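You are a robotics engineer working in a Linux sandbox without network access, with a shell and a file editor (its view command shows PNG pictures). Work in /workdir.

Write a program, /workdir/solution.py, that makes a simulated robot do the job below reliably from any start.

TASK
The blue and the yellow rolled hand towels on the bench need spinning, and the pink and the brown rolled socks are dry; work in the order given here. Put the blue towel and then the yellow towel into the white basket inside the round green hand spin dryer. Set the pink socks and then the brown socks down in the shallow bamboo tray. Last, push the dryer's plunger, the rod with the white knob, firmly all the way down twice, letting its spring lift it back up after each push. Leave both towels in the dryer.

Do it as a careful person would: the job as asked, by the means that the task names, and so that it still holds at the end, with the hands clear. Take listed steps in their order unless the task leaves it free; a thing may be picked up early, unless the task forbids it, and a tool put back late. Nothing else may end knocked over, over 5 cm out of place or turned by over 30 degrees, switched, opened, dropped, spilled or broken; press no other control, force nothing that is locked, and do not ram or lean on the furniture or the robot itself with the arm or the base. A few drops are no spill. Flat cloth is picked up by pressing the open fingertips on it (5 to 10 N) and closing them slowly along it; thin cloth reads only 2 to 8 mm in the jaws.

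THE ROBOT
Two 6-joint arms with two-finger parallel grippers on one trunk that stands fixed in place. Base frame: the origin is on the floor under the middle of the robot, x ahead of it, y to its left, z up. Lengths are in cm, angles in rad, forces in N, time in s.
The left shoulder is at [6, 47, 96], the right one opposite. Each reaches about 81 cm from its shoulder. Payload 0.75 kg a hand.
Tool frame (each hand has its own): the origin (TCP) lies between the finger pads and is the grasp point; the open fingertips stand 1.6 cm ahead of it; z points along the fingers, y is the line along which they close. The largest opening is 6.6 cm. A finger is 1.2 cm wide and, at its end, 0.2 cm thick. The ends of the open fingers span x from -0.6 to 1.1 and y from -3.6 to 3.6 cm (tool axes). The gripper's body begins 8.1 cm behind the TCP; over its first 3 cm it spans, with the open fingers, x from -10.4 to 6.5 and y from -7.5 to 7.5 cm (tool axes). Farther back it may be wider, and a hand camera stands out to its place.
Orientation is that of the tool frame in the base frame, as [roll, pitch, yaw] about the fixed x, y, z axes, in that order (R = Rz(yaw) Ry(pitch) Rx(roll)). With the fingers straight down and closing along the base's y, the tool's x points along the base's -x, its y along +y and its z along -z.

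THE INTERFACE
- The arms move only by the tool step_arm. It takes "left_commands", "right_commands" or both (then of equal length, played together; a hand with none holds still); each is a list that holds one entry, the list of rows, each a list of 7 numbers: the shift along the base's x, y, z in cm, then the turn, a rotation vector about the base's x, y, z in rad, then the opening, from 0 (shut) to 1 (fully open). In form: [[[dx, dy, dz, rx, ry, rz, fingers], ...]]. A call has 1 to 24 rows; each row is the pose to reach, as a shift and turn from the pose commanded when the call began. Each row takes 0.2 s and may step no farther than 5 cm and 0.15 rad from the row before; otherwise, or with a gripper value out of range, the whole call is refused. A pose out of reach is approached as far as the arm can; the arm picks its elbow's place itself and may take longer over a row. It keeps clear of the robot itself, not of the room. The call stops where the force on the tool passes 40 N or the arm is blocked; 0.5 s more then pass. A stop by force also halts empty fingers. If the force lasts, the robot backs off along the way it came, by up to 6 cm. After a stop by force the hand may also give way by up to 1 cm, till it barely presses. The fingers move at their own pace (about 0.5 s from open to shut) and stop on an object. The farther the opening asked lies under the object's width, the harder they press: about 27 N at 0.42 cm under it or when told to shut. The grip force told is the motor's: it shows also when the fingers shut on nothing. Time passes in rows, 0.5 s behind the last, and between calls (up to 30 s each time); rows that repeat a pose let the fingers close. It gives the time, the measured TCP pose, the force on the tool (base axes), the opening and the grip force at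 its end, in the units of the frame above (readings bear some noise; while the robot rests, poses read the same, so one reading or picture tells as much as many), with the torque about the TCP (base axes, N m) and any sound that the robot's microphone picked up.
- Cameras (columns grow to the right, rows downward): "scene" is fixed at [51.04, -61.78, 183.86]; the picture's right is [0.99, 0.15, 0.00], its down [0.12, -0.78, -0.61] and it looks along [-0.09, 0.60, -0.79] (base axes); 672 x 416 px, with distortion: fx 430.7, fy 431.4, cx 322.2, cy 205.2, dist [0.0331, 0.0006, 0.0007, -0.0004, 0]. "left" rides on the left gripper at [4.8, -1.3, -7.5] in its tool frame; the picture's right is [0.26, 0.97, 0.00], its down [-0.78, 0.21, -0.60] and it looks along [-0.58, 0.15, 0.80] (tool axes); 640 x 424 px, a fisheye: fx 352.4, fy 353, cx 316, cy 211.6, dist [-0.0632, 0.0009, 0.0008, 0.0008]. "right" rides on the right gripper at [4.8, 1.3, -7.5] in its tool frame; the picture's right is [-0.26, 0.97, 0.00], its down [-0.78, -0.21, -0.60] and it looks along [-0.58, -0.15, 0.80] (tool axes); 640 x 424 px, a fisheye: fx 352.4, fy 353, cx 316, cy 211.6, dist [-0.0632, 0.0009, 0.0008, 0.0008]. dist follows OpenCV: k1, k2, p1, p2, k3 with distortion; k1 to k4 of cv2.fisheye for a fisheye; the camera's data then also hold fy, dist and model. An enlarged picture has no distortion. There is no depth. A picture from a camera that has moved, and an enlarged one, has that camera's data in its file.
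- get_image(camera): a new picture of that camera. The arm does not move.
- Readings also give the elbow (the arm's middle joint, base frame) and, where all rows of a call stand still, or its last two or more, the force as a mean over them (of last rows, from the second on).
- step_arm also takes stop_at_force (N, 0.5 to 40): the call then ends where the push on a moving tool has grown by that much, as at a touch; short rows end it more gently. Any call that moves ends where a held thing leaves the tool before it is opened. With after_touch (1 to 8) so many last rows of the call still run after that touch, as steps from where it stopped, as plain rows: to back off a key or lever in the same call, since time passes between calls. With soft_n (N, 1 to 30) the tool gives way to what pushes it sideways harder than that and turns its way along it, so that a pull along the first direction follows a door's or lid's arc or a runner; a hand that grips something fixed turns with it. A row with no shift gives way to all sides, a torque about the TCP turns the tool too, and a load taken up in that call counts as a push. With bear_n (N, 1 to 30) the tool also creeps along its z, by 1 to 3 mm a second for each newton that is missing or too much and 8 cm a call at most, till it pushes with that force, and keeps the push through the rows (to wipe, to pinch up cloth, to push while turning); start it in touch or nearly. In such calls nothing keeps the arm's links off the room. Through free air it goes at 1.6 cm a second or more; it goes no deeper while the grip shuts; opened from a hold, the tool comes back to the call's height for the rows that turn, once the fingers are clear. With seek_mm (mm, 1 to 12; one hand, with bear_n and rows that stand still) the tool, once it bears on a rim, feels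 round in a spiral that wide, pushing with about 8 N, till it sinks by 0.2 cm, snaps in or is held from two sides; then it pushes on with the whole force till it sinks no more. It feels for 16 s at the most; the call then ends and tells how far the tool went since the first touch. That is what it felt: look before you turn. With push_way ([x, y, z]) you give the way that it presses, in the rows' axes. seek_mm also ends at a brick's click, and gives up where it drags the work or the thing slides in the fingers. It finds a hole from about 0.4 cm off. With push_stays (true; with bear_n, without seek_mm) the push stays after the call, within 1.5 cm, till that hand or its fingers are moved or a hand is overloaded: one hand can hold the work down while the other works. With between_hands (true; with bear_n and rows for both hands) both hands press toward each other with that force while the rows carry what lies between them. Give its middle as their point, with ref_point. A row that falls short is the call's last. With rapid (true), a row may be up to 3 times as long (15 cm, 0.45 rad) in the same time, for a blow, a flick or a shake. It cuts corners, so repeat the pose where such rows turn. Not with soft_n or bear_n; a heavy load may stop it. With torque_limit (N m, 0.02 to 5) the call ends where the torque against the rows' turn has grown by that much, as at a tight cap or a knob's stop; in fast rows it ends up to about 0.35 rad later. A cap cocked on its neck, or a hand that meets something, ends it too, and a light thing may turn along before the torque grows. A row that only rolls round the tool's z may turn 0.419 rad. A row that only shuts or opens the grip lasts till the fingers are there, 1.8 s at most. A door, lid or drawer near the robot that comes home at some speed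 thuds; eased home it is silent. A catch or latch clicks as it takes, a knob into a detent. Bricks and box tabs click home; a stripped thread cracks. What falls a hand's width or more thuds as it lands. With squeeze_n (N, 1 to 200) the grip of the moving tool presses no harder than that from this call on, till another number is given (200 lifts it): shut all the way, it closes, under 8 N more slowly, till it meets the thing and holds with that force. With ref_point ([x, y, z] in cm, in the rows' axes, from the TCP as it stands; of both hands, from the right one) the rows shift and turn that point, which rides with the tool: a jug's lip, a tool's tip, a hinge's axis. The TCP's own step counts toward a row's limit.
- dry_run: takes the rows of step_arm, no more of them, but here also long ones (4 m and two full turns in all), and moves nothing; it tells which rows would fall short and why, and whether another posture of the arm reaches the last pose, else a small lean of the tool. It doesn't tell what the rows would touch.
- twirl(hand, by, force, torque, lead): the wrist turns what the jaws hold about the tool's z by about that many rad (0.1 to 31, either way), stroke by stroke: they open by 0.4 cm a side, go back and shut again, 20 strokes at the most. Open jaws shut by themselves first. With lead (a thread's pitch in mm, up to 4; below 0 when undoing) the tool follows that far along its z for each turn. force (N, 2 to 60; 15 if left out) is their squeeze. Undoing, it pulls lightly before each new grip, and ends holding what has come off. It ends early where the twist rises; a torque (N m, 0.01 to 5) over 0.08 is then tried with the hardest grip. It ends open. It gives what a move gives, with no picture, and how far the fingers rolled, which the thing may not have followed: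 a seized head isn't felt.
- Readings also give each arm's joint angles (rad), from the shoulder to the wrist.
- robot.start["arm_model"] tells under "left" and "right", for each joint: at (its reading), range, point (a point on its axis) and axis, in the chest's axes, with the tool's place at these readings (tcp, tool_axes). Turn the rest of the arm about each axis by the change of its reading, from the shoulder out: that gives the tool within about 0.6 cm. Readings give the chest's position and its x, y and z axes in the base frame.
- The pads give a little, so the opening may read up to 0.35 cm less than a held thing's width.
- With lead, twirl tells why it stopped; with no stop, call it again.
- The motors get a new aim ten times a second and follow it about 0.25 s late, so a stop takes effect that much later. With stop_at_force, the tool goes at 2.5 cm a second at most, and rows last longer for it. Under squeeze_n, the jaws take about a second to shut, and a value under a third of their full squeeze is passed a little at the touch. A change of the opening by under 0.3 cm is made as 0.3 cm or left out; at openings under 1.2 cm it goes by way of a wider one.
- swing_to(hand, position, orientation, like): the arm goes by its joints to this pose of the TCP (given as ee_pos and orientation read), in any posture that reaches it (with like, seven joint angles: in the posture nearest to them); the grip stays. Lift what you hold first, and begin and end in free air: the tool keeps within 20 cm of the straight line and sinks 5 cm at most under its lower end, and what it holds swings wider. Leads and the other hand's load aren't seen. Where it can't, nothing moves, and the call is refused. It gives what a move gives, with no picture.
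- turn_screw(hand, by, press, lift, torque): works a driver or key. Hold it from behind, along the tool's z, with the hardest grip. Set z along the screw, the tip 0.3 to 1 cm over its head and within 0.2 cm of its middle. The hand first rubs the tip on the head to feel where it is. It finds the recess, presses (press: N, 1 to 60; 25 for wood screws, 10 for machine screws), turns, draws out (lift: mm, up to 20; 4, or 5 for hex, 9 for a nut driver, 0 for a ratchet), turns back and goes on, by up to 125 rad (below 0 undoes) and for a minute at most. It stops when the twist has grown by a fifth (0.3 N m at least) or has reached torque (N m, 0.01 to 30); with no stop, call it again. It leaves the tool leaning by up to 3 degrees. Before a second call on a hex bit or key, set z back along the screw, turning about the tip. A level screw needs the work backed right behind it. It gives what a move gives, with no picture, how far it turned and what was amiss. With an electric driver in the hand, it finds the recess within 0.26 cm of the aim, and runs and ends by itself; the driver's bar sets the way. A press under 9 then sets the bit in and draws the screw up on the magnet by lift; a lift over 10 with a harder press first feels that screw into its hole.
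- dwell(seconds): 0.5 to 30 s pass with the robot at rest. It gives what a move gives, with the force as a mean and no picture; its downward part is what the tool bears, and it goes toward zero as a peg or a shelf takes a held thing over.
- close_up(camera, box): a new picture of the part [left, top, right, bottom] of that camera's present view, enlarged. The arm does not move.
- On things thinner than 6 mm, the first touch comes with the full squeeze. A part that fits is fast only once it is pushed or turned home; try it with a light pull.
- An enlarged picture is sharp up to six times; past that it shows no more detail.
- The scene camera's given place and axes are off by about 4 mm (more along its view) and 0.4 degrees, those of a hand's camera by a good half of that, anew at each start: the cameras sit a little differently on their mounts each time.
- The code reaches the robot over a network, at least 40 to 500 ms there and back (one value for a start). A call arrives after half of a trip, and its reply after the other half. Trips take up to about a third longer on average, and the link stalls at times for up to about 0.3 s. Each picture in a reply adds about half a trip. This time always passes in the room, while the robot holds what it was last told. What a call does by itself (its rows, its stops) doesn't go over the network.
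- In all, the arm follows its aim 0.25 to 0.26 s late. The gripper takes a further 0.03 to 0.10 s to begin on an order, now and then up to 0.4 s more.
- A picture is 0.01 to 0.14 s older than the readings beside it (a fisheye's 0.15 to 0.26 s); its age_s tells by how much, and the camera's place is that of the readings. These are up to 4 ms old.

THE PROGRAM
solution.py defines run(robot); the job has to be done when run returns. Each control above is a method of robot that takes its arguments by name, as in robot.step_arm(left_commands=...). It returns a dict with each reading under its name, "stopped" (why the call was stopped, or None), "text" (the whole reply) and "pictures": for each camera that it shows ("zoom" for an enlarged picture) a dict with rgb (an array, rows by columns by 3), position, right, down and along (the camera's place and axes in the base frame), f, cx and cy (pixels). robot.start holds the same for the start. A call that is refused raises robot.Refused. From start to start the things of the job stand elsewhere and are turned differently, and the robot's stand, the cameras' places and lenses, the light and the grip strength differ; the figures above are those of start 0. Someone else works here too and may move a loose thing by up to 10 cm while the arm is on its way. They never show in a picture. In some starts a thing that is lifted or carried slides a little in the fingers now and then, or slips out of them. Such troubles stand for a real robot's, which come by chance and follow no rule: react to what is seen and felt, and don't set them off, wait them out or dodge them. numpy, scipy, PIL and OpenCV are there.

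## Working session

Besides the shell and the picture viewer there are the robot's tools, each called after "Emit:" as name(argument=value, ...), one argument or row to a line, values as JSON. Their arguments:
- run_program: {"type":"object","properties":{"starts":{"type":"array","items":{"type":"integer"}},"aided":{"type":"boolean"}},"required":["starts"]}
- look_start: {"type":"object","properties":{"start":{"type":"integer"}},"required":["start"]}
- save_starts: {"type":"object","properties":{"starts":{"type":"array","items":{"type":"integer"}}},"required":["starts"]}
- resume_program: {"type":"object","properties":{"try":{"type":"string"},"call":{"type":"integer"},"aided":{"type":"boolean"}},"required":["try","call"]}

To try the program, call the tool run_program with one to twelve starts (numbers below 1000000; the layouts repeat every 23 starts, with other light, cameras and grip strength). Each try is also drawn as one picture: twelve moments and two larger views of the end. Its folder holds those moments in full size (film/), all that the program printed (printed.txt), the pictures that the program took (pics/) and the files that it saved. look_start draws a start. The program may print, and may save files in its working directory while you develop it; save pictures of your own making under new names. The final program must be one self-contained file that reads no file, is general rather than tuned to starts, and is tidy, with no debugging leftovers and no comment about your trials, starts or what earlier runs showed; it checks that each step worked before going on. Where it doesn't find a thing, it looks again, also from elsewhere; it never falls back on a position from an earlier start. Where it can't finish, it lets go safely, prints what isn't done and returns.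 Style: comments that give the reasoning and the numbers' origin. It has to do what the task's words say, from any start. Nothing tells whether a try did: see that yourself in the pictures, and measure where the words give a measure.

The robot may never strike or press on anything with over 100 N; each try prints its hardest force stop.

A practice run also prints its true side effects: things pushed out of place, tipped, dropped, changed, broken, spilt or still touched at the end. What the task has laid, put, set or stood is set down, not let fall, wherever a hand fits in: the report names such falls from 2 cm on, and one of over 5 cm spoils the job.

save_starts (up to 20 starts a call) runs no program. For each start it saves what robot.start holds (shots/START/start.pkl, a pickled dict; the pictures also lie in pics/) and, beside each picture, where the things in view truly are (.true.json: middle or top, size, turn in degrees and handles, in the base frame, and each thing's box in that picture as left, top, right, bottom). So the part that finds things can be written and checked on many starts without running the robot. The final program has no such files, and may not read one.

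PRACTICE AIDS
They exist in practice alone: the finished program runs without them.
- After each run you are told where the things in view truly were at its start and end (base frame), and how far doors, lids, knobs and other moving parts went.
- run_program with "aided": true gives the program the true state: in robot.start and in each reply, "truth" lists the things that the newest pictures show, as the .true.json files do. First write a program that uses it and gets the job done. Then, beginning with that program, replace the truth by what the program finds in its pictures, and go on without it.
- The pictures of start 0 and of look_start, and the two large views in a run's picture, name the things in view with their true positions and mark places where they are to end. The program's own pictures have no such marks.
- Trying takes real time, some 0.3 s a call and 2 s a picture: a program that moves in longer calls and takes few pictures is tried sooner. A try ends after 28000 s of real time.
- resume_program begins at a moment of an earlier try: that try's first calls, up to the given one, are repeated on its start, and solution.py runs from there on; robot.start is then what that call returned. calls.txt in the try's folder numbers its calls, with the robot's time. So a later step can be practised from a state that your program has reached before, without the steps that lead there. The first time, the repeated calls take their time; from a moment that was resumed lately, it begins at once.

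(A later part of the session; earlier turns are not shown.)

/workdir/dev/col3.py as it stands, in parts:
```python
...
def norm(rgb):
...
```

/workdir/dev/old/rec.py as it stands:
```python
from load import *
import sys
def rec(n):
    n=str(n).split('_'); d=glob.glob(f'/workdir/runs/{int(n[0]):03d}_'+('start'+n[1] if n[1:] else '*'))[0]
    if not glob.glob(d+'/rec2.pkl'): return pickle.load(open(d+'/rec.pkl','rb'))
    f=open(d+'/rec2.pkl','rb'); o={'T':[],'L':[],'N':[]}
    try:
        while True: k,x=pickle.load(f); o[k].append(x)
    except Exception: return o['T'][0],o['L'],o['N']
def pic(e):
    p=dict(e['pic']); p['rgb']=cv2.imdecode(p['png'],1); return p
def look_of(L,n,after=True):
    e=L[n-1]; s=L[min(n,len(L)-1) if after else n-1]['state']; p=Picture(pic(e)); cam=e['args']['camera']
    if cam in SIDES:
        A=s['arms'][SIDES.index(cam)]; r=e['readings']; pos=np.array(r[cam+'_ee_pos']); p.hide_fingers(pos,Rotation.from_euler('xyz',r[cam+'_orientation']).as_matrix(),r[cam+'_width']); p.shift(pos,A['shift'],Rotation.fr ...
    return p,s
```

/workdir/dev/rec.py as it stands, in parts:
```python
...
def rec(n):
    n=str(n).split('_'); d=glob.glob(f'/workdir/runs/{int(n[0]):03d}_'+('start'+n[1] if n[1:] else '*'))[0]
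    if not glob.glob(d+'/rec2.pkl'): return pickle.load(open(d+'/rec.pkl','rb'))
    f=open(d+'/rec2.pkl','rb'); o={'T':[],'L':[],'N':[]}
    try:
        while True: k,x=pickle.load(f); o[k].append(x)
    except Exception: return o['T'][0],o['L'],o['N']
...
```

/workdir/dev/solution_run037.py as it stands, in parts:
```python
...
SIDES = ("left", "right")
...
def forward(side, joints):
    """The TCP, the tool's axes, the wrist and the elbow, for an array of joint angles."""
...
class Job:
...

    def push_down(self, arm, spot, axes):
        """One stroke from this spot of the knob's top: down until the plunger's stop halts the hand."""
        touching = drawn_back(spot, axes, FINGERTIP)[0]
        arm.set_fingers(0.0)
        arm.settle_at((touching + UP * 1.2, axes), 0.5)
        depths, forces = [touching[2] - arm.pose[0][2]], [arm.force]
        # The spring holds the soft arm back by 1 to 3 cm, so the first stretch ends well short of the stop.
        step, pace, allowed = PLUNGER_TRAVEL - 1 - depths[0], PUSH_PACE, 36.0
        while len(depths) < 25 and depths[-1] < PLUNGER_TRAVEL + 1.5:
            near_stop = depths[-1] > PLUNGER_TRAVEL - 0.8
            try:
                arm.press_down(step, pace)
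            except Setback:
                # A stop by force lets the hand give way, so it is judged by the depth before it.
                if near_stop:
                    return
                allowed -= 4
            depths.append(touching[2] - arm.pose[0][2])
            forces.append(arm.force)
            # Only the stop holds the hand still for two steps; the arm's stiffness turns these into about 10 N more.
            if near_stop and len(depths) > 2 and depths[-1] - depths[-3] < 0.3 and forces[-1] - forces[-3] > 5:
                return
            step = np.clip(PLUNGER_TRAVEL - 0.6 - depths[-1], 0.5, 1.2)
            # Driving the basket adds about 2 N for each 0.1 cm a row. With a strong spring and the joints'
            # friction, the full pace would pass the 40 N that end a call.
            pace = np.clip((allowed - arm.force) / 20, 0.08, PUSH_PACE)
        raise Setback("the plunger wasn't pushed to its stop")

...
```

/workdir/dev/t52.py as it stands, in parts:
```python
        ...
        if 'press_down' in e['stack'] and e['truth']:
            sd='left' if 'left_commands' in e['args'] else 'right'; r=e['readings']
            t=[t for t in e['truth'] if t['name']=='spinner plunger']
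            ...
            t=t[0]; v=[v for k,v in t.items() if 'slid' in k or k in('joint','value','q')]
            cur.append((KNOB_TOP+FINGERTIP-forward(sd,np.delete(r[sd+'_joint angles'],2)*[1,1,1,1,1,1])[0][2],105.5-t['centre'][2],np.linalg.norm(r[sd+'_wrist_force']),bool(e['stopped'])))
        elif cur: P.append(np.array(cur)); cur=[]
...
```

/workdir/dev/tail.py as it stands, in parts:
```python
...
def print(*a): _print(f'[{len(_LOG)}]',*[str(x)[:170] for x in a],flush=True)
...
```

Emit:
run_program(
  starts=[300,301,302,303,304,305,306,307,308,309,310,311],
  aided=false,
)

```text
start 300: the program ran to its end; ended at 252 s after 140 calls; force stops 2, the hardest at 40 N; side effects: none; picture: runs/037_start300/film.png
truly, at the start (base frame, cm): rolled hand towel middle [40.6, 5.3, 87.1], turned -159.0 degrees; hand spin dryer middle [50.5, -21.3, 95.0], turned -90.0 degrees; rolled hand towel middle [59.5, 10.5, 87.1], turned -88.0 degrees; rolled sock pair middle [48.7, 21.0, 87.7], turned -10.0 degrees; bamboo tray top [62.0, 25.0, 85.4], turned -90.0 degrees; rolled sock pair middle [43.2, 32.5, 87.7], turned -155.0 degrees; spinner plunger middle [50.5, -36.5, 105.5], slid to -0.0 (shut 0.0, open 7.0); hand spinner basket middle [50.5, -20.0, 94.7], turned to -0.0 degrees (shut 0.0, open 360.0)
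truly, at the end (base frame, cm): rolled hand towel middle [51.4, -25.3, 92.1]; hand spin dryer middle [50.5, -21.3, 95.0], turned -90.0 degrees; rolled hand towel middle [53.5, -15.8, 92.1]; rolled sock pair middle [61.8, 18.4, 88.3]; bamboo tray top [62.0, 25.0, 85.4], turned -90.0 degrees; rolled sock pair middle [61.9, 26.9, 88.3]; spinner plunger middle [50.5, -36.5, 105.5], slid to -0.0 (shut 0.0, open 7.0); hand spinner basket middle [50.5, -20.0, 94.7], turned to 38502.0 degrees (shut 0.0, open 360.0)
truly, parts that move: spinner plunger slides from 0 (shut) to 70 (open) mm: -0 at the start, -0 to 70 on the way, -0 at the end; hand spinner basket turns from 0 (shut) to 360 (open) degrees: -0 at the start, -0.6 to 38502 on the way, 38502 at the end; ultrasonic cleaner start button slides from 0 (shut) to 3 (open) mm: -0 at the start, -0 to -0 on the way, -0 at the end; hot towel cabinet switch turns from -10 (shut) to 10 (open) degrees: -10 at the start, -10 to -10 on the way, -10 at the end; hot towel cabinet door turns from 0 (shut) to 100 (open) degrees: 0 at the start, 0 to 0 on the way, 0 at the end
Done.

start 301: the program ran to its end; ended at 254 s after 136 calls; force stops 2, the hardest at 40 N; side effects: none; picture: runs/037_start301/film.png
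truly, at the start (base frame, cm): rolled hand towel middle [31.2, 7.9, 87.1], turned 45.0 degrees; hand spin dryer middle [40.5, -21.3, 95.0], turned -90.0 degrees; rolled hand towel middle [61.8, 2.8, 87.1], turned -126.0 degrees; rolled sock pair middle [33.3, 23.5, 87.7], turned -80.0 degrees; bamboo tray top [52.0, 25.0, 85.4], turned -90.0 degrees; rolled sock pair middle [31.8, 36.6, 87.7], turned -165.0 degrees; spinner plunger middle [40.5, -36.5, 105.5], slid to -0.0 (shut 0.0, open 7.0); hand spinner basket middle [40.5, -20.0, 94.7], turned to -0.0 degrees (shut 0.0, open 360.0); bamboo tray middle [52.0, 25.0, 85.9], turned -90.0 degrees
truly, at the end (base frame, cm): rolled hand towel middle [40.1, -25.2, 92.1]; hand spin dryer middle [40.5, -21.3, 95.0], turned -90.0 degrees; rolled hand towel middle [42.0, -14.9, 92.1]; rolled sock pair middle [52.9, 20.0, 88.3]; bamboo tray top [52.0, 25.0, 85.4], turned -90.0 degrees; rolled sock pair middle [52.5, 27.7, 88.3]; spinner plunger middle [40.5, -36.5, 105.5], slid to -0.0 (shut 0.0, open 7.0); hand spinner basket middle [40.5, -20.0, 94.7], turned to 37578.3 degrees (shut 0.0, open 360.0); bamboo tray middle [52.0, 25.0, 85.9], turned -90.0 degrees
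truly, parts that move: spinner plunger slides from 0 (shut) to 70 (open) mm: -0 at the start, -0 to 70 on the way, -0 at the end; hand spinner basket turns from 0 (shut) to 360 (open) degrees: -0 at the start, -0.1 to 37578.3 on the way, 37578.3 at the end; hot towel cabinet door turns from 0 (shut) to 100 (open) degrees: 0 at the start, 0 to 0 on the way, 0 at the end; hot towel cabinet switch turns from -10 (shut) to 10 (open) degrees: -10 at the start, -10 to -10 on the way, -10 at the end; ultrasonic cleaner start button slides from 0 (shut) to 3 (open) mm: -0 at the start, -0 to -0 on the way, -0 at the end; ultrasonic cleaner lid turns from 0 (shut) to 105 (open) degrees: -0 at the start, -0 to -0 on the way, -0 at the end
Done.

start 302: the program ran to its end; ended at 280 s after 154 calls; force stops 1, the hardest at 40 N; side effects: none; picture: runs/037_start302/film.png
truly, at the start (base frame, cm): rolled hand towel middle [41.7, 14.0, 87.1], turned -132.0 degrees; hand spin dryer middle [47.5, -21.4, 95.0], turned -86.0 degrees; rolled hand towel middle [61.4, 9.6, 87.1], turned 43.0 degrees; rolled sock pair middle [48.6, 26.3, 87.7], turned -92.0 degrees; bamboo tray top [62.0, 35.0, 85.4], turned -90.0 degrees; rolled sock pair middle [43.4, 39.4, 87.7], turned 8.0 degrees; spinner plunger middle [48.6, -36.6, 105.5], slid to -0.0 (shut 0.0, open 7.0); hand spinner basket middle [47.4, -20.1, 94.7], turned to -0.0 degrees (shut 0.0, open 360.0); wristwatch middle [50.0, -70.0, 85.5], turned 0.0 degrees
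truly, at the end (base frame, cm): rolled hand towel middle [51.2, -18.5, 92.1]; hand spin dryer middle [46.5, -21.6, 95.0], turned -84.0 degrees; rolled hand towel middle [42.2, -24.2, 92.1]; rolled sock pair middle [62.6, 29.1, 88.3]; rolled sock pair middle [63.1, 37.1, 88.3]; spinner plunger middle [48.2, -36.7, 105.5], slid to -0.0 (shut 0.0, open 7.0); hand spinner basket middle [46.3, -20.3, 94.7], turned to 37889.7 degrees (shut 0.0, open 360.0); wristwatch middle [50.0, -70.0, 85.5], turned 0.0 degrees
truly, parts that move: spinner plunger slides from 0 (shut) to 70 (open) mm: -0 at the start, -0 to 70 on the way, -0 at the end; hand spinner basket turns from 0 (shut) to 360 (open) degrees: -0 at the start, -1.9 to 37889.7 on the way, 37889.7 at the end; hot towel cabinet switch turns from -10 (shut) to 10 (open) degrees: -10 at the start, -10 to -10 on the way, -10 at the end; hot towel cabinet door turns from 0 (shut) to 100 (open) degrees: 0 at the start, 0 to 0 on the way, 0 at the end; ultrasonic cleaner start button slides from 0 (shut) to 3 (open) mm: -0 at the start, -0 to -0 on the way, -0 at the end; ultrasonic cleaner lid turns from 0 (shut) to 105 (open) degrees: -0 at the start, -0 to -0 on the way, -0 at the end
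Done.

start 303: the program ran to its end; ended at 252 s after 143 calls; force stops 2, the hardest at 40 N; side effects: none; picture: runs/037_start303/film.png
truly, at the start (base frame, cm): rolled hand towel middle [36.9, 6.8, 87.1], turned 110.0 degrees; hand spin dryer middle [40.5, -21.3, 95.0], turned -90.0 degrees; rolled hand towel middle [59.3, 6.6, 87.1], turned 63.0 degrees; rolled sock pair middle [32.2, 17.3, 87.7], turned -39.0 degrees; bamboo tray top [52.0, 25.0, 85.4], turned -90.0 degrees; rolled sock pair middle [34.2, 37.7, 87.7], turned 124.0 degrees; spinner plunger middle [40.5, -36.5, 105.5], slid to -0.0 (shut 0.0, open 7.0); hand spinner basket middle [40.5, -20.0, 94.7], turned to -0.0 degrees (shut 0.0, open 360.0); bamboo tray middle [52.0, 25.0, 85.9], turned -90.0 degrees
truly, at the end (base frame, cm): rolled hand towel middle [46.2, -20.3, 92.1]; hand spin dryer middle [40.5, -21.3, 95.0], turned -90.0 degrees; rolled hand towel middle [35.9, -17.6, 92.1]; rolled sock pair middle [51.5, 29.5, 88.3]; bamboo tray top [52.0, 25.0, 85.4], turned -90.0 degrees; rolled sock pair middle [52.3, 21.8, 88.3]; spinner plunger middle [40.5, -36.5, 105.5], slid to -0.0 (shut 0.0, open 7.0); hand spinner basket middle [40.5, -20.0, 94.7], turned to 36374.7 degrees (shut 0.0, open 360.0); bamboo tray middle [52.0, 25.0, 85.9], turned -90.0 degrees
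truly, parts that move: spinner plunger slides from 0 (shut) to 70 (open) mm: -0 at the start, -0 to 68.5 on the way, -0 at the end; hand spinner basket turns from 0 (shut) to 360 (open) degrees: -0 at the start, -1 to 36374.7 on the way, 36374.7 at the end; hot towel cabinet switch turns from -10 (shut) to 10 (open) degrees: -10 at the start, -10 to -10 on the way, -10 at the end; ultrasonic cleaner start button slides from 0 (shut) to 3 (open) mm: -0 at the start, -0 to -0 on the way, -0 at the end; hot towel cabinet door turns from 0 (shut) to 100 (open) degrees: 0 at the start, 0 to 0 on the way, 0 at the end; ultrasonic cleaner lid turns from 0 (shut) to 105 (open) degrees: -0 at the start, -0 to -0 on the way, -0 at the end
deliver pink: the pink roll lies otherwise than planned
Done.

start 304: the program ran to its end; ended at 209 s after 129 calls; force stops 0; side effects: none; picture: runs/037_start304/film.png
truly, at the start (base frame, cm): rolled hand towel middle [38.0, -10.0, 87.1], turned 77.0 degrees; hand spin dryer middle [45.5, -36.3, 95.0], turned -90.0 degrees; rolled hand towel middle [65.1, -17.4, 87.1], turned 26.0 degrees; rolled sock pair middle [42.8, 6.3, 87.7], turned 161.0 degrees; bamboo tray top [57.0, 10.0, 85.4], turned -90.0 degrees; rolled sock pair middle [35.1, 20.7, 87.7], turned 90.0 degrees; spinner plunger middle [45.5, -51.5, 105.5], slid to -0.0 (shut 0.0, open 7.0); hand spinner basket middle [45.5, -35.0, 94.7], turned to -0.0 degrees (shut 0.0, open 360.0)
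truly, at the end (base frame, cm): rolled hand towel middle [50.8, -37.1, 92.2]; hand spin dryer middle [45.5, -36.3, 95.0], turned -90.0 degrees; rolled hand towel middle [41.8, -38.7, 92.1]; rolled sock pair middle [57.2, 6.0, 88.3]; bamboo tray top [57.0, 10.0, 85.4], turned -90.0 degrees; rolled sock pair middle [56.1, 13.3, 88.3]; spinner plunger middle [45.5, -51.5, 105.5], slid to -0.0 (shut 0.0, open 7.0); hand spinner basket middle [45.5, -35.0, 94.7], turned to 32467.2 degrees (shut 0.0, open 360.0)
truly, parts that move: spinner plunger slides from 0 (shut) to 70 (open) mm: -0 at the start, -0 to 70 on the way, -0 at the end; hand spinner basket turns from 0 (shut) to 360 (open) degrees: -0 at the start, -0 to 32467.2 on the way, 32467.2 at the end; ultrasonic cleaner start button slides from 0 (shut) to 3 (open) mm: -0 at the start, -0 to -0 on the way, -0 at the end; hot towel cabinet switch turns from -10 (shut) to 10 (open) degrees: -10 at the start, -10 to -10 on the way, -10 at the end; hot towel cabinet door turns from 0 (shut) to 100 (open) degrees: 0 at the start, 0 to 0 on the way, 0 at the end; ultrasonic cleaner lid turns from 0 (shut) to 105 (open) degrees: -0 at the start, -0 to -0 on the way, -0 at the end
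deliver yellow: the yellow roll isn't in the fingers
deliver brown: the brown roll is no longer there
Done.

start 305: the program ran to its end; ended at 259 s after 134 calls; force stops 2, the hardest at 40 N; side effects: none; picture: runs/037_start305/film.png
truly, at the start (base frame, cm): rolled hand towel middle [31.1, 7.1, 87.1], turned 13.0 degrees; hand spin dryer middle [40.5, -21.3, 95.0], turned -90.0 degrees; rolled hand towel middle [51.8, 8.2, 87.1], turned 58.0 degrees; rolled sock pair middle [33.4, 22.1, 87.7], turned 129.0 degrees; bamboo tray top [52.0, 25.0, 85.4], turned -90.0 degrees; rolled sock pair middle [33.1, 34.5, 87.7], turned -102.0 degrees; spinner plunger middle [40.5, -36.5, 105.5], slid to -0.0 (shut 0.0, open 7.0); hand spinner basket middle [40.5, -20.0, 94.7], turned to -0.0 degrees (shut 0.0, open 360.0); bamboo tray middle [52.0, 25.0, 85.9], turned -90.0 degrees
truly, at the end (base frame, cm): rolled hand towel middle [39.2, -15.1, 92.1]; hand spin dryer middle [40.5, -21.3, 95.0], turned -90.0 degrees; rolled hand towel middle [42.8, -24.7, 92.1]; rolled sock pair middle [52.3, 28.2, 88.3]; bamboo tray top [52.0, 25.0, 85.4], turned -90.0 degrees; rolled sock pair middle [52.4, 21.2, 88.3]; spinner plunger middle [40.5, -36.5, 105.5], slid to -0.0 (shut 0.0, open 7.0); hand spinner basket middle [40.5, -20.0, 94.7], turned to 35295.1 degrees (shut 0.0, open 360.0); bamboo tray middle [52.0, 25.0, 85.9], turned -90.0 degrees
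truly, parts that move: spinner plunger slides from 0 (shut) to 70 (open) mm: -0 at the start, -0 to 68.8 on the way, -0 at the end; hand spinner basket turns from 0 (shut) to 360 (open) degrees: -0 at the start, -4.9 to 35295.1 on the way, 35295.1 at the end; hot towel cabinet door turns from 0 (shut) to 100 (open) degrees: 0 at the start, 0 to 0 on the way, 0 at the end; hot towel cabinet switch turns from -10 (shut) to 10 (open) degrees: -10 at the start, -10 to -10 on the way, -10 at the end; ultrasonic cleaner start button slides from 0 (shut) to 3 (open) mm: -0 at the start, -0 to -0 on the way, -0 at the end
Done.

start 306: the program ran to its end; ended at 275 s after 144 calls; force stops 1, the hardest at 40 N; side effects: none; picture: runs/037_start306/film.png
truly, at the start (base frame, cm): rolled hand towel middle [42.2, -0.1, 87.1], turned 135.0 degrees; hand spin dryer middle [45.5, -26.3, 95.0], turned -90.0 degrees; rolled hand towel middle [57.1, 4.4, 87.1], turned 82.0 degrees; rolled sock pair middle [38.0, 19.8, 87.7], turned -89.0 degrees; bamboo tray top [57.0, 20.0, 85.4], turned -90.0 degrees; rolled sock pair middle [37.5, 30.6, 87.7], turned -41.0 degrees; spinner plunger middle [45.5, -41.5, 105.5], slid to -0.0 (shut 0.0, open 7.0); hand spinner basket middle [45.5, -25.0, 94.7], turned to -0.0 degrees (shut 0.0, open 360.0)
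truly, at the end (base frame, cm): rolled hand towel middle [46.1, -19.4, 92.1]; hand spin dryer middle [45.5, -26.3, 95.0], turned -90.0 degrees; rolled hand towel middle [46.2, -30.2, 92.1]; rolled sock pair middle [57.4, 13.8, 88.3]; rolled sock pair middle [56.9, 20.3, 88.3]; spinner plunger middle [45.5, -41.5, 105.5], slid to -0.0 (shut 0.0, open 7.0); hand spinner basket middle [45.5, -25.0, 94.7], turned to 39556.8 degrees (shut 0.0, open 360.0)
truly, parts that move: spinner plunger slides from 0 (shut) to 70 (open) mm: -0 at the start, -0 to 70 on the way, -0 at the end; hand spinner basket turns from 0 (shut) to 360 (open) degrees: -0 at the start, -2.4 to 39556.8 on the way, 39556.8 at the end; hot towel cabinet switch turns from -10 (shut) to 10 (open) degrees: -10 at the start, -10 to -10 on the way, -10 at the end; hot towel cabinet door turns from 0 (shut) to 100 (open) degrees: 0 at the start, 0 to 0 on the way, 0 at the end; ultrasonic cleaner start button slides from 0 (shut) to 3 (open) mm: -0 at the start, -0 to -0 on the way, -0 at the end
deliver blue: the blue roll is no longer there
Done.

start 307: the program ran to its end; ended at 245 s after 144 calls; force stops 2, the hardest at 40 N; side effects: none; picture: runs/037_start307/film.png
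truly, at the start (base frame, cm): rolled hand towel middle [33.9, 4.2, 87.1], turned -77.0 degrees; hand spin dryer middle [40.5, -21.3, 95.0], turned -90.0 degrees; rolled hand towel middle [52.0, 6.0, 87.1], turned -159.0 degrees; rolled sock pair middle [33.9, 14.4, 87.7], turned -94.0 degrees; bamboo tray top [52.0, 25.0, 85.4], turned -90.0 degrees; rolled sock pair middle [38.6, 24.6, 87.7], turned -20.0 degrees; spinner plunger middle [40.5, -36.5, 105.5], slid to -0.0 (shut 0.0, open 7.0); hand spinner basket middle [40.5, -20.0, 94.7], turned to -0.0 degrees (shut 0.0, open 360.0); bamboo tray middle [52.0, 25.0, 85.9], turned -90.0 degrees
truly, at the end (base frame, cm): rolled hand towel middle [36.0, -17.1, 92.1]; hand spin dryer middle [40.5, -21.3, 95.0], turned -90.0 degrees; rolled hand towel middle [45.5, -18.4, 92.1]; rolled sock pair middle [52.8, 28.7, 88.3]; bamboo tray top [52.0, 25.0, 85.4], turned -90.0 degrees; rolled sock pair middle [51.9, 21.1, 88.3]; spinner plunger middle [40.6, -36.5, 105.5], slid to -0.0 (shut 0.0, open 7.0); hand spinner basket middle [40.5, -20.0, 94.7], turned to 31051.2 degrees (shut 0.0, open 360.0); bamboo tray middle [52.0, 25.0, 85.9], turned -90.0 degrees
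truly, parts that move: spinner plunger slides from 0 (shut) to 70 (open) mm: -0 at the start, -0 to 70 on the way, -0 at the end; hand spinner basket turns from 0 (shut) to 360 (open) degrees: -0 at the start, -0 to 31051.2 on the way, 31051.2 at the end; hot towel cabinet door turns from 0 (shut) to 100 (open) degrees: 0 at the start, 0 to 0 on the way, 0 at the end; hot towel cabinet switch turns from -10 (shut) to 10 (open) degrees: -10 at the start, -10 to -10 on the way, -10 at the end; ultrasonic cleaner start button slides from 0 (shut) to 3 (open) mm: -0 at the start, -0 to -0 on the way, -0 at the end; ultrasonic cleaner lid turns from 0 (shut) to 105 (open) degrees: -0 at the start, -0 to -0 on the way, -0 at the end
deliver pink: the pink roll lies otherwise than planned
Done.

start 308: the program ran to its end; ended at 201 s after 120 calls; force stops 0; side effects: none; picture: runs/037_start308/film.png
truly, at the start (base frame, cm): rolled hand towel middle [34.5, -5.1, 87.1], turned 91.0 degrees; hand spin dryer middle [40.5, -31.3, 95.0], turned -90.0 degrees; rolled hand towel middle [54.1, -4.1, 87.1], turned 120.0 degrees; rolled sock pair middle [37.2, 6.0, 87.7], turned 91.0 degrees; bamboo tray top [52.0, 15.0, 85.4], turned -90.0 degrees; rolled sock pair middle [38.1, 17.9, 87.7], turned -62.0 degrees; spinner plunger middle [40.5, -46.5, 105.5], slid to -0.0 (shut 0.0, open 7.0); hand spinner basket middle [40.5, -30.0, 94.7], turned to -0.0 degrees (shut 0.0, open 360.0)
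truly, at the end (base frame, cm): rolled hand towel middle [45.4, -31.8, 92.1]; hand spin dryer middle [40.5, -31.3, 95.0], turned -90.0 degrees; rolled hand towel middle [36.0, -27.1, 92.1]; rolled sock pair middle [52.4, 18.2, 88.3]; bamboo tray top [52.0, 15.0, 85.4], turned -90.0 degrees; rolled sock pair middle [51.7, 11.0, 88.3]; spinner plunger middle [40.5, -46.5, 105.5], slid to -0.0 (shut 0.0, open 7.0); hand spinner basket middle [40.5, -30.0, 94.7], turned to 36703.9 degrees (shut 0.0, open 360.0)
truly, parts that move: spinner plunger slides from 0 (shut) to 70 (open) mm: -0 at the start, -0 to 70 on the way, -0 at the end; hand spinner basket turns from 0 (shut) to 360 (open) degrees: -0 at the start, -0 to 36703.9 on the way, 36703.9 at the end; hot towel cabinet switch turns from -10 (shut) to 10 (open) degrees: -10 at the start, -10 to -10 on the way, -10 at the end; ultrasonic cleaner start button slides from 0 (shut) to 3 (open) mm: -0 at the start, -0 to -0 on the way, -0 at the end; hot towel cabinet door turns from 0 (shut) to 100 (open) degrees: 0 at the start, 0 to 0 on the way, 0 at the end; ultrasonic cleaner lid turns from 0 (shut) to 105 (open) degrees: -0 at the start, -0 to -0 on the way, -0 at the end
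Done.

start 309: the program ran to its end; ended at 310 s after 141 calls; force stops 0; side effects: none; picture: runs/037_start309/film.png
truly, at the start (base frame, cm): rolled hand towel middle [49.5, 2.5, 87.1], turned 25.0 degrees; hand spin dryer middle [52.7, -29.2, 95.0], turned 87.0 degrees; rolled hand towel middle [61.6, 1.5, 87.1], turned -145.0 degrees; rolled sock pair middle [53.3, 18.4, 87.7], turned 178.0 degrees; bamboo tray top [67.0, 20.0, 85.4], turned -90.0 degrees; rolled sock pair middle [51.4, 34.8, 87.7], turned -97.0 degrees; spinner plunger middle [53.3, -14.0, 105.5], slid to -0.0 (shut 0.0, open 7.0); hand spinner basket middle [52.6, -30.5, 94.7], turned to -0.0 degrees (shut 0.0, open 360.0)
truly, at the end (base frame, cm): rolled hand towel middle [53.5, -25.1, 92.1]; hand spin dryer middle [52.7, -29.1, 95.0], turned 87.0 degrees; rolled hand towel middle [49.3, -35.0, 92.1]; rolled sock pair middle [68.8, 17.1, 88.3]; bamboo tray top [67.0, 20.0, 85.4], turned -90.0 degrees; rolled sock pair middle [67.0, 25.2, 88.3]; spinner plunger middle [53.6, -13.9, 105.5], slid to -0.0 (shut 0.0, open 7.0); hand spinner basket middle [52.7, -30.4, 94.7], turned to 48062.4 degrees (shut 0.0, open 360.0)
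truly, parts that move: spinner plunger slides from 0 (shut) to 70 (open) mm: -0 at the start, -0 to 70 on the way, -0 at the end; hand spinner basket turns from 0 (shut) to 360 (open) degrees: -0 at the start, -0 to 48062.4 on the way, 48062.4 at the end; hot towel cabinet switch turns from -10 (shut) to 10 (open) degrees: -10 at the start, -10 to -10 on the way, -10 at the end; hot towel cabinet door turns from 0 (shut) to 100 (open) degrees: 0 at the start, 0 to 0 on the way, 0 at the end; ultrasonic cleaner start button slides from 0 (shut) to 3 (open) mm: -0 at the start, -0 to -0 on the way, -0 at the end
Done.

start 310: the program ran to its end; ended at 265 s after 145 calls; force stops 0; side effects: none; picture: runs/037_start310/film.png
truly, at the start (base frame, cm): rolled hand towel middle [42.2, 16.7, 87.1], turned 83.0 degrees; hand spin dryer middle [45.5, -6.3, 95.0], turned -90.0 degrees; rolled hand towel middle [69.7, 21.2, 87.1], turned -16.0 degrees; rolled sock pair middle [39.0, 31.6, 87.7], turned 140.0 degrees; bamboo tray top [57.0, 40.0, 85.4], turned -90.0 degrees; rolled sock pair middle [36.9, 43.2, 87.7], turned 116.0 degrees; spinner plunger middle [45.5, -21.5, 105.5], slid to -0.0 (shut 0.0, open 7.0); wristwatch middle [45.0, -65.0, 85.5], turned 0.0 degrees
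truly, at the end (base frame, cm): rolled hand towel middle [42.3, -9.3, 92.1]; hand spin dryer middle [45.4, -6.4, 95.0], turned -90.0 degrees; rolled hand towel middle [48.7, -1.0, 92.1]; rolled sock pair middle [57.4, 34.3, 88.3]; rolled sock pair middle [57.1, 41.9, 88.3]; spinner plunger middle [45.5, -21.5, 105.5], slid to -0.0 (shut 0.0, open 7.0); wristwatch middle [45.0, -65.0, 85.5], turned 0.0 degrees
truly, parts that move: spinner plunger slides from 0 (shut) to 70 (open) mm: -0 at the start, -0 to 70 on the way, -0 at the end; hand spinner basket turns from 0 (shut) to 360 (open) degrees: -0 at the start, -0 to 38424.7 on the way, 38424.7 at the end; hot towel cabinet door turns from 0 (shut) to 100 (open) degrees: 0 at the start, 0 to 0 on the way, 0 at the end; hot towel cabinet switch turns from -10 (shut) to 10 (open) degrees: -10 at the start, -10 to -10 on the way, -10 at the end; ultrasonic cleaner start button slides from 0 (shut) to 3 (open) mm: -0 at the start, -0 to -0 on the way, -0 at the end; ultrasonic cleaner lid turns from 0 (shut) to 105 (open) degrees: -0 at the start, -0 to -0 on the way, -0 at the end
Done.

start 311: the program ran to its end; ended at 260 s after 135 calls; force stops 2, the hardest at 40 N; side effects: none; picture: runs/037_start311/film.png
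truly, at the start (base frame, cm): rolled hand towel middle [38.6, 6.9, 87.1], turned -144.0 degrees; hand spin dryer middle [40.5, -21.3, 95.0], turned -90.0 degrees; rolled hand towel middle [58.5, 6.7, 87.1], turned -46.0 degrees; rolled sock pair middle [37.8, 19.1, 87.7], turned 92.0 degrees; bamboo tray top [52.0, 25.0, 85.4], turned -90.0 degrees; rolled sock pair middle [36.1, 29.1, 87.7], turned 68.0 degrees; spinner plunger middle [40.5, -36.5, 105.5], slid to -0.0 (shut 0.0, open 7.0); hand spinner basket middle [40.5, -20.0, 94.7], turned to -0.0 degrees (shut 0.0, open 360.0); bamboo tray middle [52.0, 25.0, 85.9], turned -90.0 degrees
truly, at the end (base frame, cm): rolled hand towel middle [41.6, -14.4, 92.1]; hand spin dryer middle [40.5, -21.3, 95.0], turned -90.0 degrees; rolled hand towel middle [39.3, -25.5, 92.1]; rolled sock pair middle [51.5, 28.4, 88.3]; bamboo tray top [52.0, 25.0, 85.4], turned -90.0 degrees; rolled sock pair middle [51.3, 19.3, 88.3]; spinner plunger middle [40.5, -36.5, 105.5], slid to -0.0 (shut 0.0, open 7.0); hand spinner basket middle [40.5, -20.0, 94.7], turned to 35808.1 degrees (shut 0.0, open 360.0); bamboo tray middle [52.0, 25.0, 85.9], turned -90.0 degrees
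truly, parts that move: spinner plunger slides from 0 (shut) to 70 (open) mm: -0 at the start, -0 to 70 on the way, -0 at the end; hand spinner basket turns from 0 (shut) to 360 (open) degrees: -0 at the start, -1.2 to 35808.1 on the way, 35808.1 at the end; hot towel cabinet switch turns from -10 (shut) to 10 (open) degrees: -10 at the start, -10 to -10 on the way, -10 at the end; hot towel cabinet door turns from 0 (shut) to 100 (open) degrees: 0 at the start, 0 to 0 on the way, 0 at the end; ultrasonic cleaner start button slides from 0 (shut) to 3 (open) mm: -0 at the start, -0 to -0 on the way, -0 at the end; ultrasonic cleaner lid turns from 0 (shut) to 105 (open) degrees: -0 at the start, -0 to -0 on the way, -0 at the end
Done.
```

```bash
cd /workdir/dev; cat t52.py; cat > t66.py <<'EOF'
from rec import *
def plung(e):
    for t in e['truth'] or []:
        if 'plunger' in t['name']: return t
for run in sys.argv[1:]:
    T0,L,N=rec(run); print(run)
    for e in L:
        if 'push_down' in e['stack']:
            sd='left' if 'left_commands' in e['args'] else 'right'; r=e['readings']; p=plung(e)
            aim=forward(sd,e['state']['arms'][SIDES.index(sd)]['aim'])[0]
            print(e['n'],e['stack'][-1],'rows',e['args'][sd+'_commands'],'t %.1f'%r['t'],'z %.2f'%r[sd+'_ee_pos'][2],'prev aim %.2f'%aim[2],'F',np.round(r[sd+'_wrist_force'],1),'|%.1f|'%np.linalg.norm(r[sd+'_wrist_force']),p and {k:v for k,v in p.items() if 'slid' in k or k=='at'},'STOP' if e['stopped'] else '')
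EOF
python3 t66.py 35_222; tail -45 /workdir/runs/037_start303/calls.txt | cut -c1-260
```

```text
# every push: true depth reached, offset read-true, smallest two-step progress (read) while truly short of the stop
from rec import *
for d in sorted(glob.glob('/workdir/runs/0*')):
    n=d.split('/')[-1]
    if int(n[:3])<int(sys.argv[1]): continue
    try: T0,L,N=rec(f"{int(n[:3])}_{n[9:]}")
    except Exception as e: continue
    P=[];cur=[]
    for e in L:
        if 'press_down' in e['stack'] and e['truth']:
            sd='left' if 'left_commands' in e['args'] else 'right'; r=e['readings']
            t=[t for t in e['truth'] if t['name']=='spinner plunger']
            if not t: continue
            t=t[0]; v=[v for k,v in t.items() if 'slid' in k or k in('joint','value','q')]
            cur.append((KNOB_TOP+FINGERTIP-forward(sd,np.delete(r[sd+'_joint angles'],2)*[1,1,1,1,1,1])[0][2],105.5-t['centre'][2],np.linalg.norm(r[sd+'_wrist_force']),bool(e['stopped'])))
        elif cur: P.append(np.array(cur)); cur=[]
    o=[]
    for p in P:
        k=[i for i in range(2,len(p)) if p[i,1]<6.8 and not p[i,3]]
        pr=min([(p[i,0]-p[i-2,0],p[i,2]-p[i-2,2]) for i in k],default=(9,0))
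        o.append(f"max{p[:,1].max():.1f} off{np.median(p[:,0]-p[:,1]):+.1f} prog{pr[0]:.2f}/{pr[1]:+.0f}N end{p[-1,2]:.0f}/{p[-1,2]-p[max(len(p)-3,0),2]:+.0f}N{' STOP' if p[-1,3] else ''}{' early' if p[:-1,3].any() else ''}")
    if o: print(n,' | '.join(o))
35_222
91 set_fingers rows 1 t 157.0 z 113.80 prev aim 114.41 F [-5.7  2.4 -3.4] |7.1| {} 
92 move_to rows 4 t 158.3 z 110.48 prev aim 114.41 F [13.9 -2.1  7. ] |15.7| {} 
93 press_down rows 23 t 163.5 z 105.12 prev aim 111.68 F [10.5 -1.6 23.4] |25.7| {} 
94 press_down rows 4 t 164.9 z 104.10 prev aim 104.33 F [ 9.3 -1.  26.8] |28.4| {} 
95 press_down rows 4 t 166.3 z 103.21 prev aim 103.13 F [ 6.3 -1.1 28.5] |29.2| {} 
96 press_down rows 2 t 167.3 z 102.74 prev aim 101.93 F [ 8.7 -2.3 30.2] |31.5| {} 
97 press_down rows 3 t 168.5 z 102.35 prev aim 101.43 F [ 7.3 -3.2 30.2] |31.2| {} 
98 press_down rows 3 t 169.9 z 103.38 prev aim 100.93 F [-6.5  0.5 15.3] |16.6| {} STOP
102 set_fingers rows 1 t 177.3 z 112.83 prev aim 113.79 F [-7.3  1.7 -5.3] |9.2| {} 
103 move_to rows 3 t 178.5 z 110.27 prev aim 113.79 F [15.  -3.4  7.1] |16.9| {} 
104 press_down rows 23 t 183.7 z 105.13 prev aim 111.97 F [ 9.4 -3.1 22.9] |24.9| {} 
105 press_down rows 4 t 185.1 z 104.19 prev aim 104.85 F [ 8.5 -2.  27.4] |28.8| {} 
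106 press_down rows 4 t 186.5 z 103.26 prev aim 103.65 F [ 6.5 -1.  28.6] |29.3| {} 
107 press_down rows 2 t 187.5 z 102.82 prev aim 102.45 F [ 6.4 -1.6 29.5] |30.2| {} 
108 press_down rows 2 t 188.4 z 102.39 prev aim 101.87 F [ 3.7  0.1 30. ] |30.2| {} 
109 press_down rows 2 t 189.8 z 103.41 prev aim 101.37 F [-5.8  0.8 16.3] |17.3| {} STOP
99 173.2 s step_arm
100 176.2 s step_arm
101 177.9 s step_arm
102 180.4 s step_arm
103 180.5 s close_up
104 181.1 s get_image
105 182.7 s step_arm
106 184.2 s step_arm
107 185.7 s step_arm
108 187.4 s step_arm
109 190.3 s step_arm
110 190.4 s get_image
111 191.4 s close_up
112 192.0 s close_up
113 195.0 s step_arm
114 197.9 s step_arm
115 198.1 s get_image
116 202.0 s step_arm
117 203.5 s step_arm
118 206.6 s step_arm
119 209.7 s step_arm
120 211.1 s step_arm
121 212.6 s step_arm
122 213.7 s step_arm
123 214.7 s step_arm
124 216.1 s step_arm
125 218.6 s step_arm
126 219.8 s step_arm
127 220.0 s get_image
128 224.1 s step_arm
129 225.4 s step_arm
130 228.4 s step_arm
131 231.5 s step_arm
132 233.0 s step_arm
133 234.4 s step_arm
134 235.7 s step_arm
135 237.0 s step_arm
136 238.6 s step_arm
137 241.0 s step_arm
138 242.3 s step_arm
139 242.5 s get_image
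140 243.2 s close_up
141 246.8 s step_arm
142 247.1 s get_image
143 252.1 s step_arm
```

```bash
cd /workdir/dev; python3 - <<'EOF'
from rec import *
for run in ('35_222','36_225','36_231'):
    T0,L,N=rec(run)
    for e in L:
        if e['stopped']: print(run,e['n'],e['args'],e['stopped'])
T0,L,N=rec('35_222')
print([t for t in L[96]['truth'] if 'plunger' in t['name']])
EOF
cat > ../solution.py <<'EOF'
import numpy as np
def run(robot):
    def show(tag,r):
        p=[t for t in r.get('truth',[]) if 'plunger' in t['name']]
        print(tag,'t %.1f'%r['t'],'z %.2f'%r['right_ee_pos'][2],np.round(r['right_ee_pos'][:2],2),r['right_wrist_force'],'%.1f'%np.linalg.norm(r['right_wrist_force']),p and p[0]['centre'],r.get('stopped'))
    show('start',robot.start)
    for k in range(3):
        r=robot.step_arm(right_commands=[[[0,0,-0.2*i,0,0,0,0] for i in range(1,5)]]); show('big',r)
        if r['stopped']: return
    for k in range(25):
        r=robot.step_arm(right_commands=[[[0,0,-0.1,0,0,0,0]]]); show(k,r)
        if r['stopped']: return
EOF
```

```text
35_222 98 {'right_commands': 3} stopped in row 3 (right hand): the force on the tool passed its limit at 40 N (the readings are from after the stop); the commanded pose is now the measured one
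35_222 109 {'right_commands': 2} stopped in row 2 (right hand): the force on the tool passed its limit at 40 N (the readings are from after the stop); the commanded pose is now the measured one
36_225 116 {'right_commands': 3} stopped in row 3 (right hand): the force on the tool passed its limit at 40 N (the readings are from after the stop); the commanded pose is now the measured one
36_225 129 {'right_commands': 3} stopped in row 3 (right hand): the force on the tool passed its limit at 40 N (the readings are from after the stop); the commanded pose is now the measured one
36_231 114 {'right_commands': 7} stopped in row 2 (right hand): the force on the tool passed its limit at 40 N (the readings are from after the stop); the commanded pose is now the measured one
36_231 127 {'right_commands': 4} stopped in row 4 (right hand): the force on the tool passed its limit at 40 N (the readings are from after the stop); the commanded pose is now the measured one
[{'name': 'spinner plunger', 'centre': [40.5, -51.5, 98.6], 'handles': [[40.5, -51.5, 100.6]], 'moves': 'slides', 'axis': [0.0, 0.0, -1.0], 'now': 6.89, 'shut_open': [0.0, 7.0]}]
```

Emit:
resume_program(
  try="037_start303",
  call=119,
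  aided=true,
)

```text
start 303: the program ran to its end; ended at 227 s after 18 calls; force stops 1, the hardest at 40 N; side effects: spinner plunger is still touched; picture: runs/038_start303/film.png
truly, at the start (base frame, cm): rolled hand towel middle [36.9, 6.8, 87.1], turned 110.0 degrees; hand spin dryer middle [40.5, -21.3, 95.0], turned -90.0 degrees; rolled hand towel middle [59.3, 6.6, 87.1], turned 63.0 degrees; rolled sock pair middle [32.2, 17.3, 87.7], turned -39.0 degrees; bamboo tray top [52.0, 25.0, 85.4], turned -90.0 degrees; rolled sock pair middle [34.2, 37.7, 87.7], turned 124.0 degrees; spinner plunger middle [40.5, -36.5, 105.5], slid to -0.0 (shut 0.0, open 7.0); hand spinner basket middle [40.5, -20.0, 94.7], turned to -0.0 degrees (shut 0.0, open 360.0); bamboo tray middle [52.0, 25.0, 85.9], turned -90.0 degrees
truly, at the end (base frame, cm): rolled hand towel middle [45.8, -19.6, 92.1]; hand spin dryer middle [40.5, -21.3, 95.0], turned -90.0 degrees; rolled hand towel middle [35.4, -18.2, 92.1]; rolled sock pair middle [51.5, 29.5, 88.3]; rolled sock pair middle [52.3, 21.8, 88.3]; spinner plunger middle [40.5, -36.5, 99.6], slid to 5.93 (shut 0.0, open 7.0); hand spinner basket middle [40.5, -20.0, 94.7], turned to 16377.2 degrees (shut 0.0, open 360.0); ironing pad middle [67.0, -45.0, 85.6], turned -90.0 degrees; handkerchief middle [67.4, -45.3, 86.3], its own corners [[55.4, -34.5, 86.5], [56.1, -56.1, 86.4], [78.2, -55.4, 86.3], [77.2, -34.0, 86.9]], 100% lying open; bamboo tray middle [52.0, 25.0, 85.9], turned -90.0 degrees
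truly, parts that move: spinner plunger slides from 0 (shut) to 70 (open) mm: -0 at the start, -0 to 70 on the way, 59.3 at the end; hand spinner basket turns from 0 (shut) to 360 (open) degrees: -0 at the start, -1 to 16377.2 on the way, 16377.2 at the end; ultrasonic cleaner start button slides from 0 (shut) to 3 (open) mm: -0 at the start, -0 to -0 on the way, -0 at the end; hot towel cabinet door turns from 0 (shut) to 100 (open) degrees: 0 at the start, 0 to 0 on the way, 0 at the end; ultrasonic cleaner lid turns from 0 (shut) to 105 (open) degrees: -0 at the start, -0 to -0 on the way, -0 at the end
start t 209.7 z 105.13 [ 40.26 -36.83] [10.6, 2.7, 24.6] 26.9 [40.5, -36.5, 101.3] None
big t 211.1 z 104.53 [ 40.25 -36.85] [8.8, 2.8, 27.4] 28.9 [40.5, -36.5, 100.7] None
big t 212.6 z 103.85 [ 40.24 -36.87] [7.8, 1.4, 28.0] 29.1 [40.5, -36.5, 100.1] None
big t 214.1 z 103.20 [ 40.25 -36.86] [8.3, 0.4, 28.6] 29.8 [40.5, -36.5, 99.4] None
0 t 214.9 z 103.11 [ 40.25 -36.85] [5.5, 1.9, 29.7] 30.3 [40.5, -36.5, 99.3] None
1 t 215.8 z 102.98 [ 40.25 -36.87] [6.6, 0.1, 29.4] 30.1 [40.5, -36.5, 99.2] None
2 t 216.7 z 102.90 [ 40.25 -36.85] [6.0, -0.3, 30.0] 30.6 [40.5, -36.5, 99.1] None
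3 t 217.5 z 102.86 [ 40.25 -36.85] [6.1, 1.5, 30.0] 30.7 [40.5, -36.5, 99.1] None
4 t 218.4 z 102.82 [ 40.26 -36.86] [6.9, 0.6, 30.1] 30.9 [40.5, -36.5, 99.0] None
5 t 219.3 z 102.69 [ 40.24 -36.85] [5.6, 0.4, 30.0] 30.5 [40.5, -36.5, 98.9] None
6 t 220.1 z 102.62 [ 40.26 -36.85] [5.9, 0.1, 30.2] 30.8 [40.5, -36.5, 98.8] None
7 t 221.0 z 102.58 [ 40.26 -36.85] [6.2, 1.4, 31.1] 31.7 [40.5, -36.5, 98.8] None
8 t 221.9 z 102.54 [ 40.27 -36.86] [2.1, -0.9, 30.2] 30.3 [40.5, -36.5, 98.8] None
9 t 222.7 z 102.48 [ 40.25 -36.86] [2.1, -0.9, 32.1] 32.2 [40.5, -36.5, 98.7] None
10 t 223.6 z 102.42 [ 40.23 -36.86] [3.0, -0.9, 31.3] 31.5 [40.5, -36.5, 98.7] None
11 t 224.5 z 102.33 [ 40.24 -36.87] [5.5, 0.1, 31.8] 32.3 [40.5, -36.5, 98.5] None
12 t 225.4 z 102.29 [ 40.25 -36.87] [5.8, -0.3, 36.1] 36.6 [40.5, -36.5, 98.5] None
13 t 226.2 z 102.28 [ 40.26 -36.88] [7.0, 0.6, 38.7] 39.3 [40.5, -36.5, 98.5] None
14 t 227.2 z 103.38 [ 40.22 -36.89] [-9.0, -1.1, 13.2] 16.0 [40.5, -36.5, 99.5] stopped in row 1 (right hand): the force on the tool passed its limit at 40 N (the readings are from after the stop); the commanded pose is now the measured one
```

```bash
cd /workdir/dev; cat > ../solution.py <<'EOF'
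import numpy as np
def run(robot):
    def show(tag,r):
        p=[t for t in r.get('truth',[]) if 'plunger' in t['name']]
        print(tag,'t %.1f'%r['t'],'z %.2f'%r['right_ee_pos'][2],np.round(r['right_ee_pos'][:2],2),r['right_wrist_force'],'%.1f'%np.linalg.norm(r['right_wrist_force']),p and p[0]['now'],r.get('stopped'))
    show('start',robot.start)
    for k in range(3):
        r=robot.step_arm(right_commands=[[[0,0,-0.2*i,0,0,0,0] for i in range(1,5)]]); show('big',r)
    rows=[[0,0,-0.1*i,0,0,0,0] for i in range(1,12)]+[[0,0,-1.1,0,0,0,0]]*4+[[0,0,-1.1+0.5*i,0,0,0,0] for i in range(1,7)]
    r=robot.step_arm(right_commands=[rows]); show('down and up',r)
EOF
```

```text
(no output)
```

Emit:
resume_program(
  try="037_start303",
  call=119,
  aided=true,
)

```text
start 303: the program ran to its end; ended at 219 s after 4 calls; force stops 0; side effects: spinner plunger is still touched; picture: runs/039_start303/film.png
truly, at the start (base frame, cm): rolled hand towel middle [36.9, 6.8, 87.1], turned 110.0 degrees; hand spin dryer middle [40.5, -21.3, 95.0], turned -90.0 degrees; rolled hand towel middle [59.3, 6.6, 87.1], turned 63.0 degrees; rolled sock pair middle [32.2, 17.3, 87.7], turned -39.0 degrees; bamboo tray top [52.0, 25.0, 85.4], turned -90.0 degrees; rolled sock pair middle [34.2, 37.7, 87.7], turned 124.0 degrees; spinner plunger middle [40.5, -36.5, 105.5], slid to -0.0 (shut 0.0, open 7.0); hand spinner basket middle [40.5, -20.0, 94.7], turned to -0.0 degrees (shut 0.0, open 360.0); bamboo tray middle [52.0, 25.0, 85.9], turned -90.0 degrees
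truly, at the end (base frame, cm): rolled hand towel middle [36.1, -23.0, 92.1]; hand spin dryer middle [40.5, -21.3, 95.0], turned -90.0 degrees; rolled hand towel middle [45.8, -19.0, 92.1]; rolled sock pair middle [51.5, 29.5, 88.3]; rolled sock pair middle [52.3, 21.8, 88.3]; spinner plunger middle [40.5, -36.5, 100.6], slid to 4.92 (shut 0.0, open 7.0); hand spinner basket middle [40.5, -20.0, 94.7], turned to 16227.4 degrees (shut 0.0, open 360.0); ironing pad middle [67.0, -45.0, 85.6], turned -90.0 degrees; handkerchief middle [67.4, -45.3, 86.3], its own corners [[55.4, -34.5, 86.5], [56.1, -56.1, 86.4], [78.2, -55.4, 86.3], [77.2, -34.0, 86.9]], 100% lying open; bamboo tray middle [52.0, 25.0, 85.9], turned -90.0 degrees
truly, parts that move: spinner plunger slides from 0 (shut) to 70 (open) mm: -0 at the start, -0 to 60.9 on the way, 49.2 at the end; hand spinner basket turns from 0 (shut) to 360 (open) degrees: -0 at the start, -0 to 16227.4 on the way, 16227.4 at the end
start t 209.7 z 105.13 [ 40.26 -36.83] [10.6, 2.7, 24.6] 26.9 4.18 None
big t 211.1 z 104.53 [ 40.25 -36.85] [8.8, 2.8, 27.4] 28.9 4.78 None
big t 212.6 z 103.85 [ 40.24 -36.87] [7.8, 1.4, 28.0] 29.1 5.44 None
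big t 214.1 z 103.20 [ 40.25 -36.86] [8.3, 0.4, 28.6] 29.8 6.09 None
down and up t 218.9 z 104.37 [ 40.22 -36.84] [-4.0, -1.1, 11.3] 12.0 4.93 None
```

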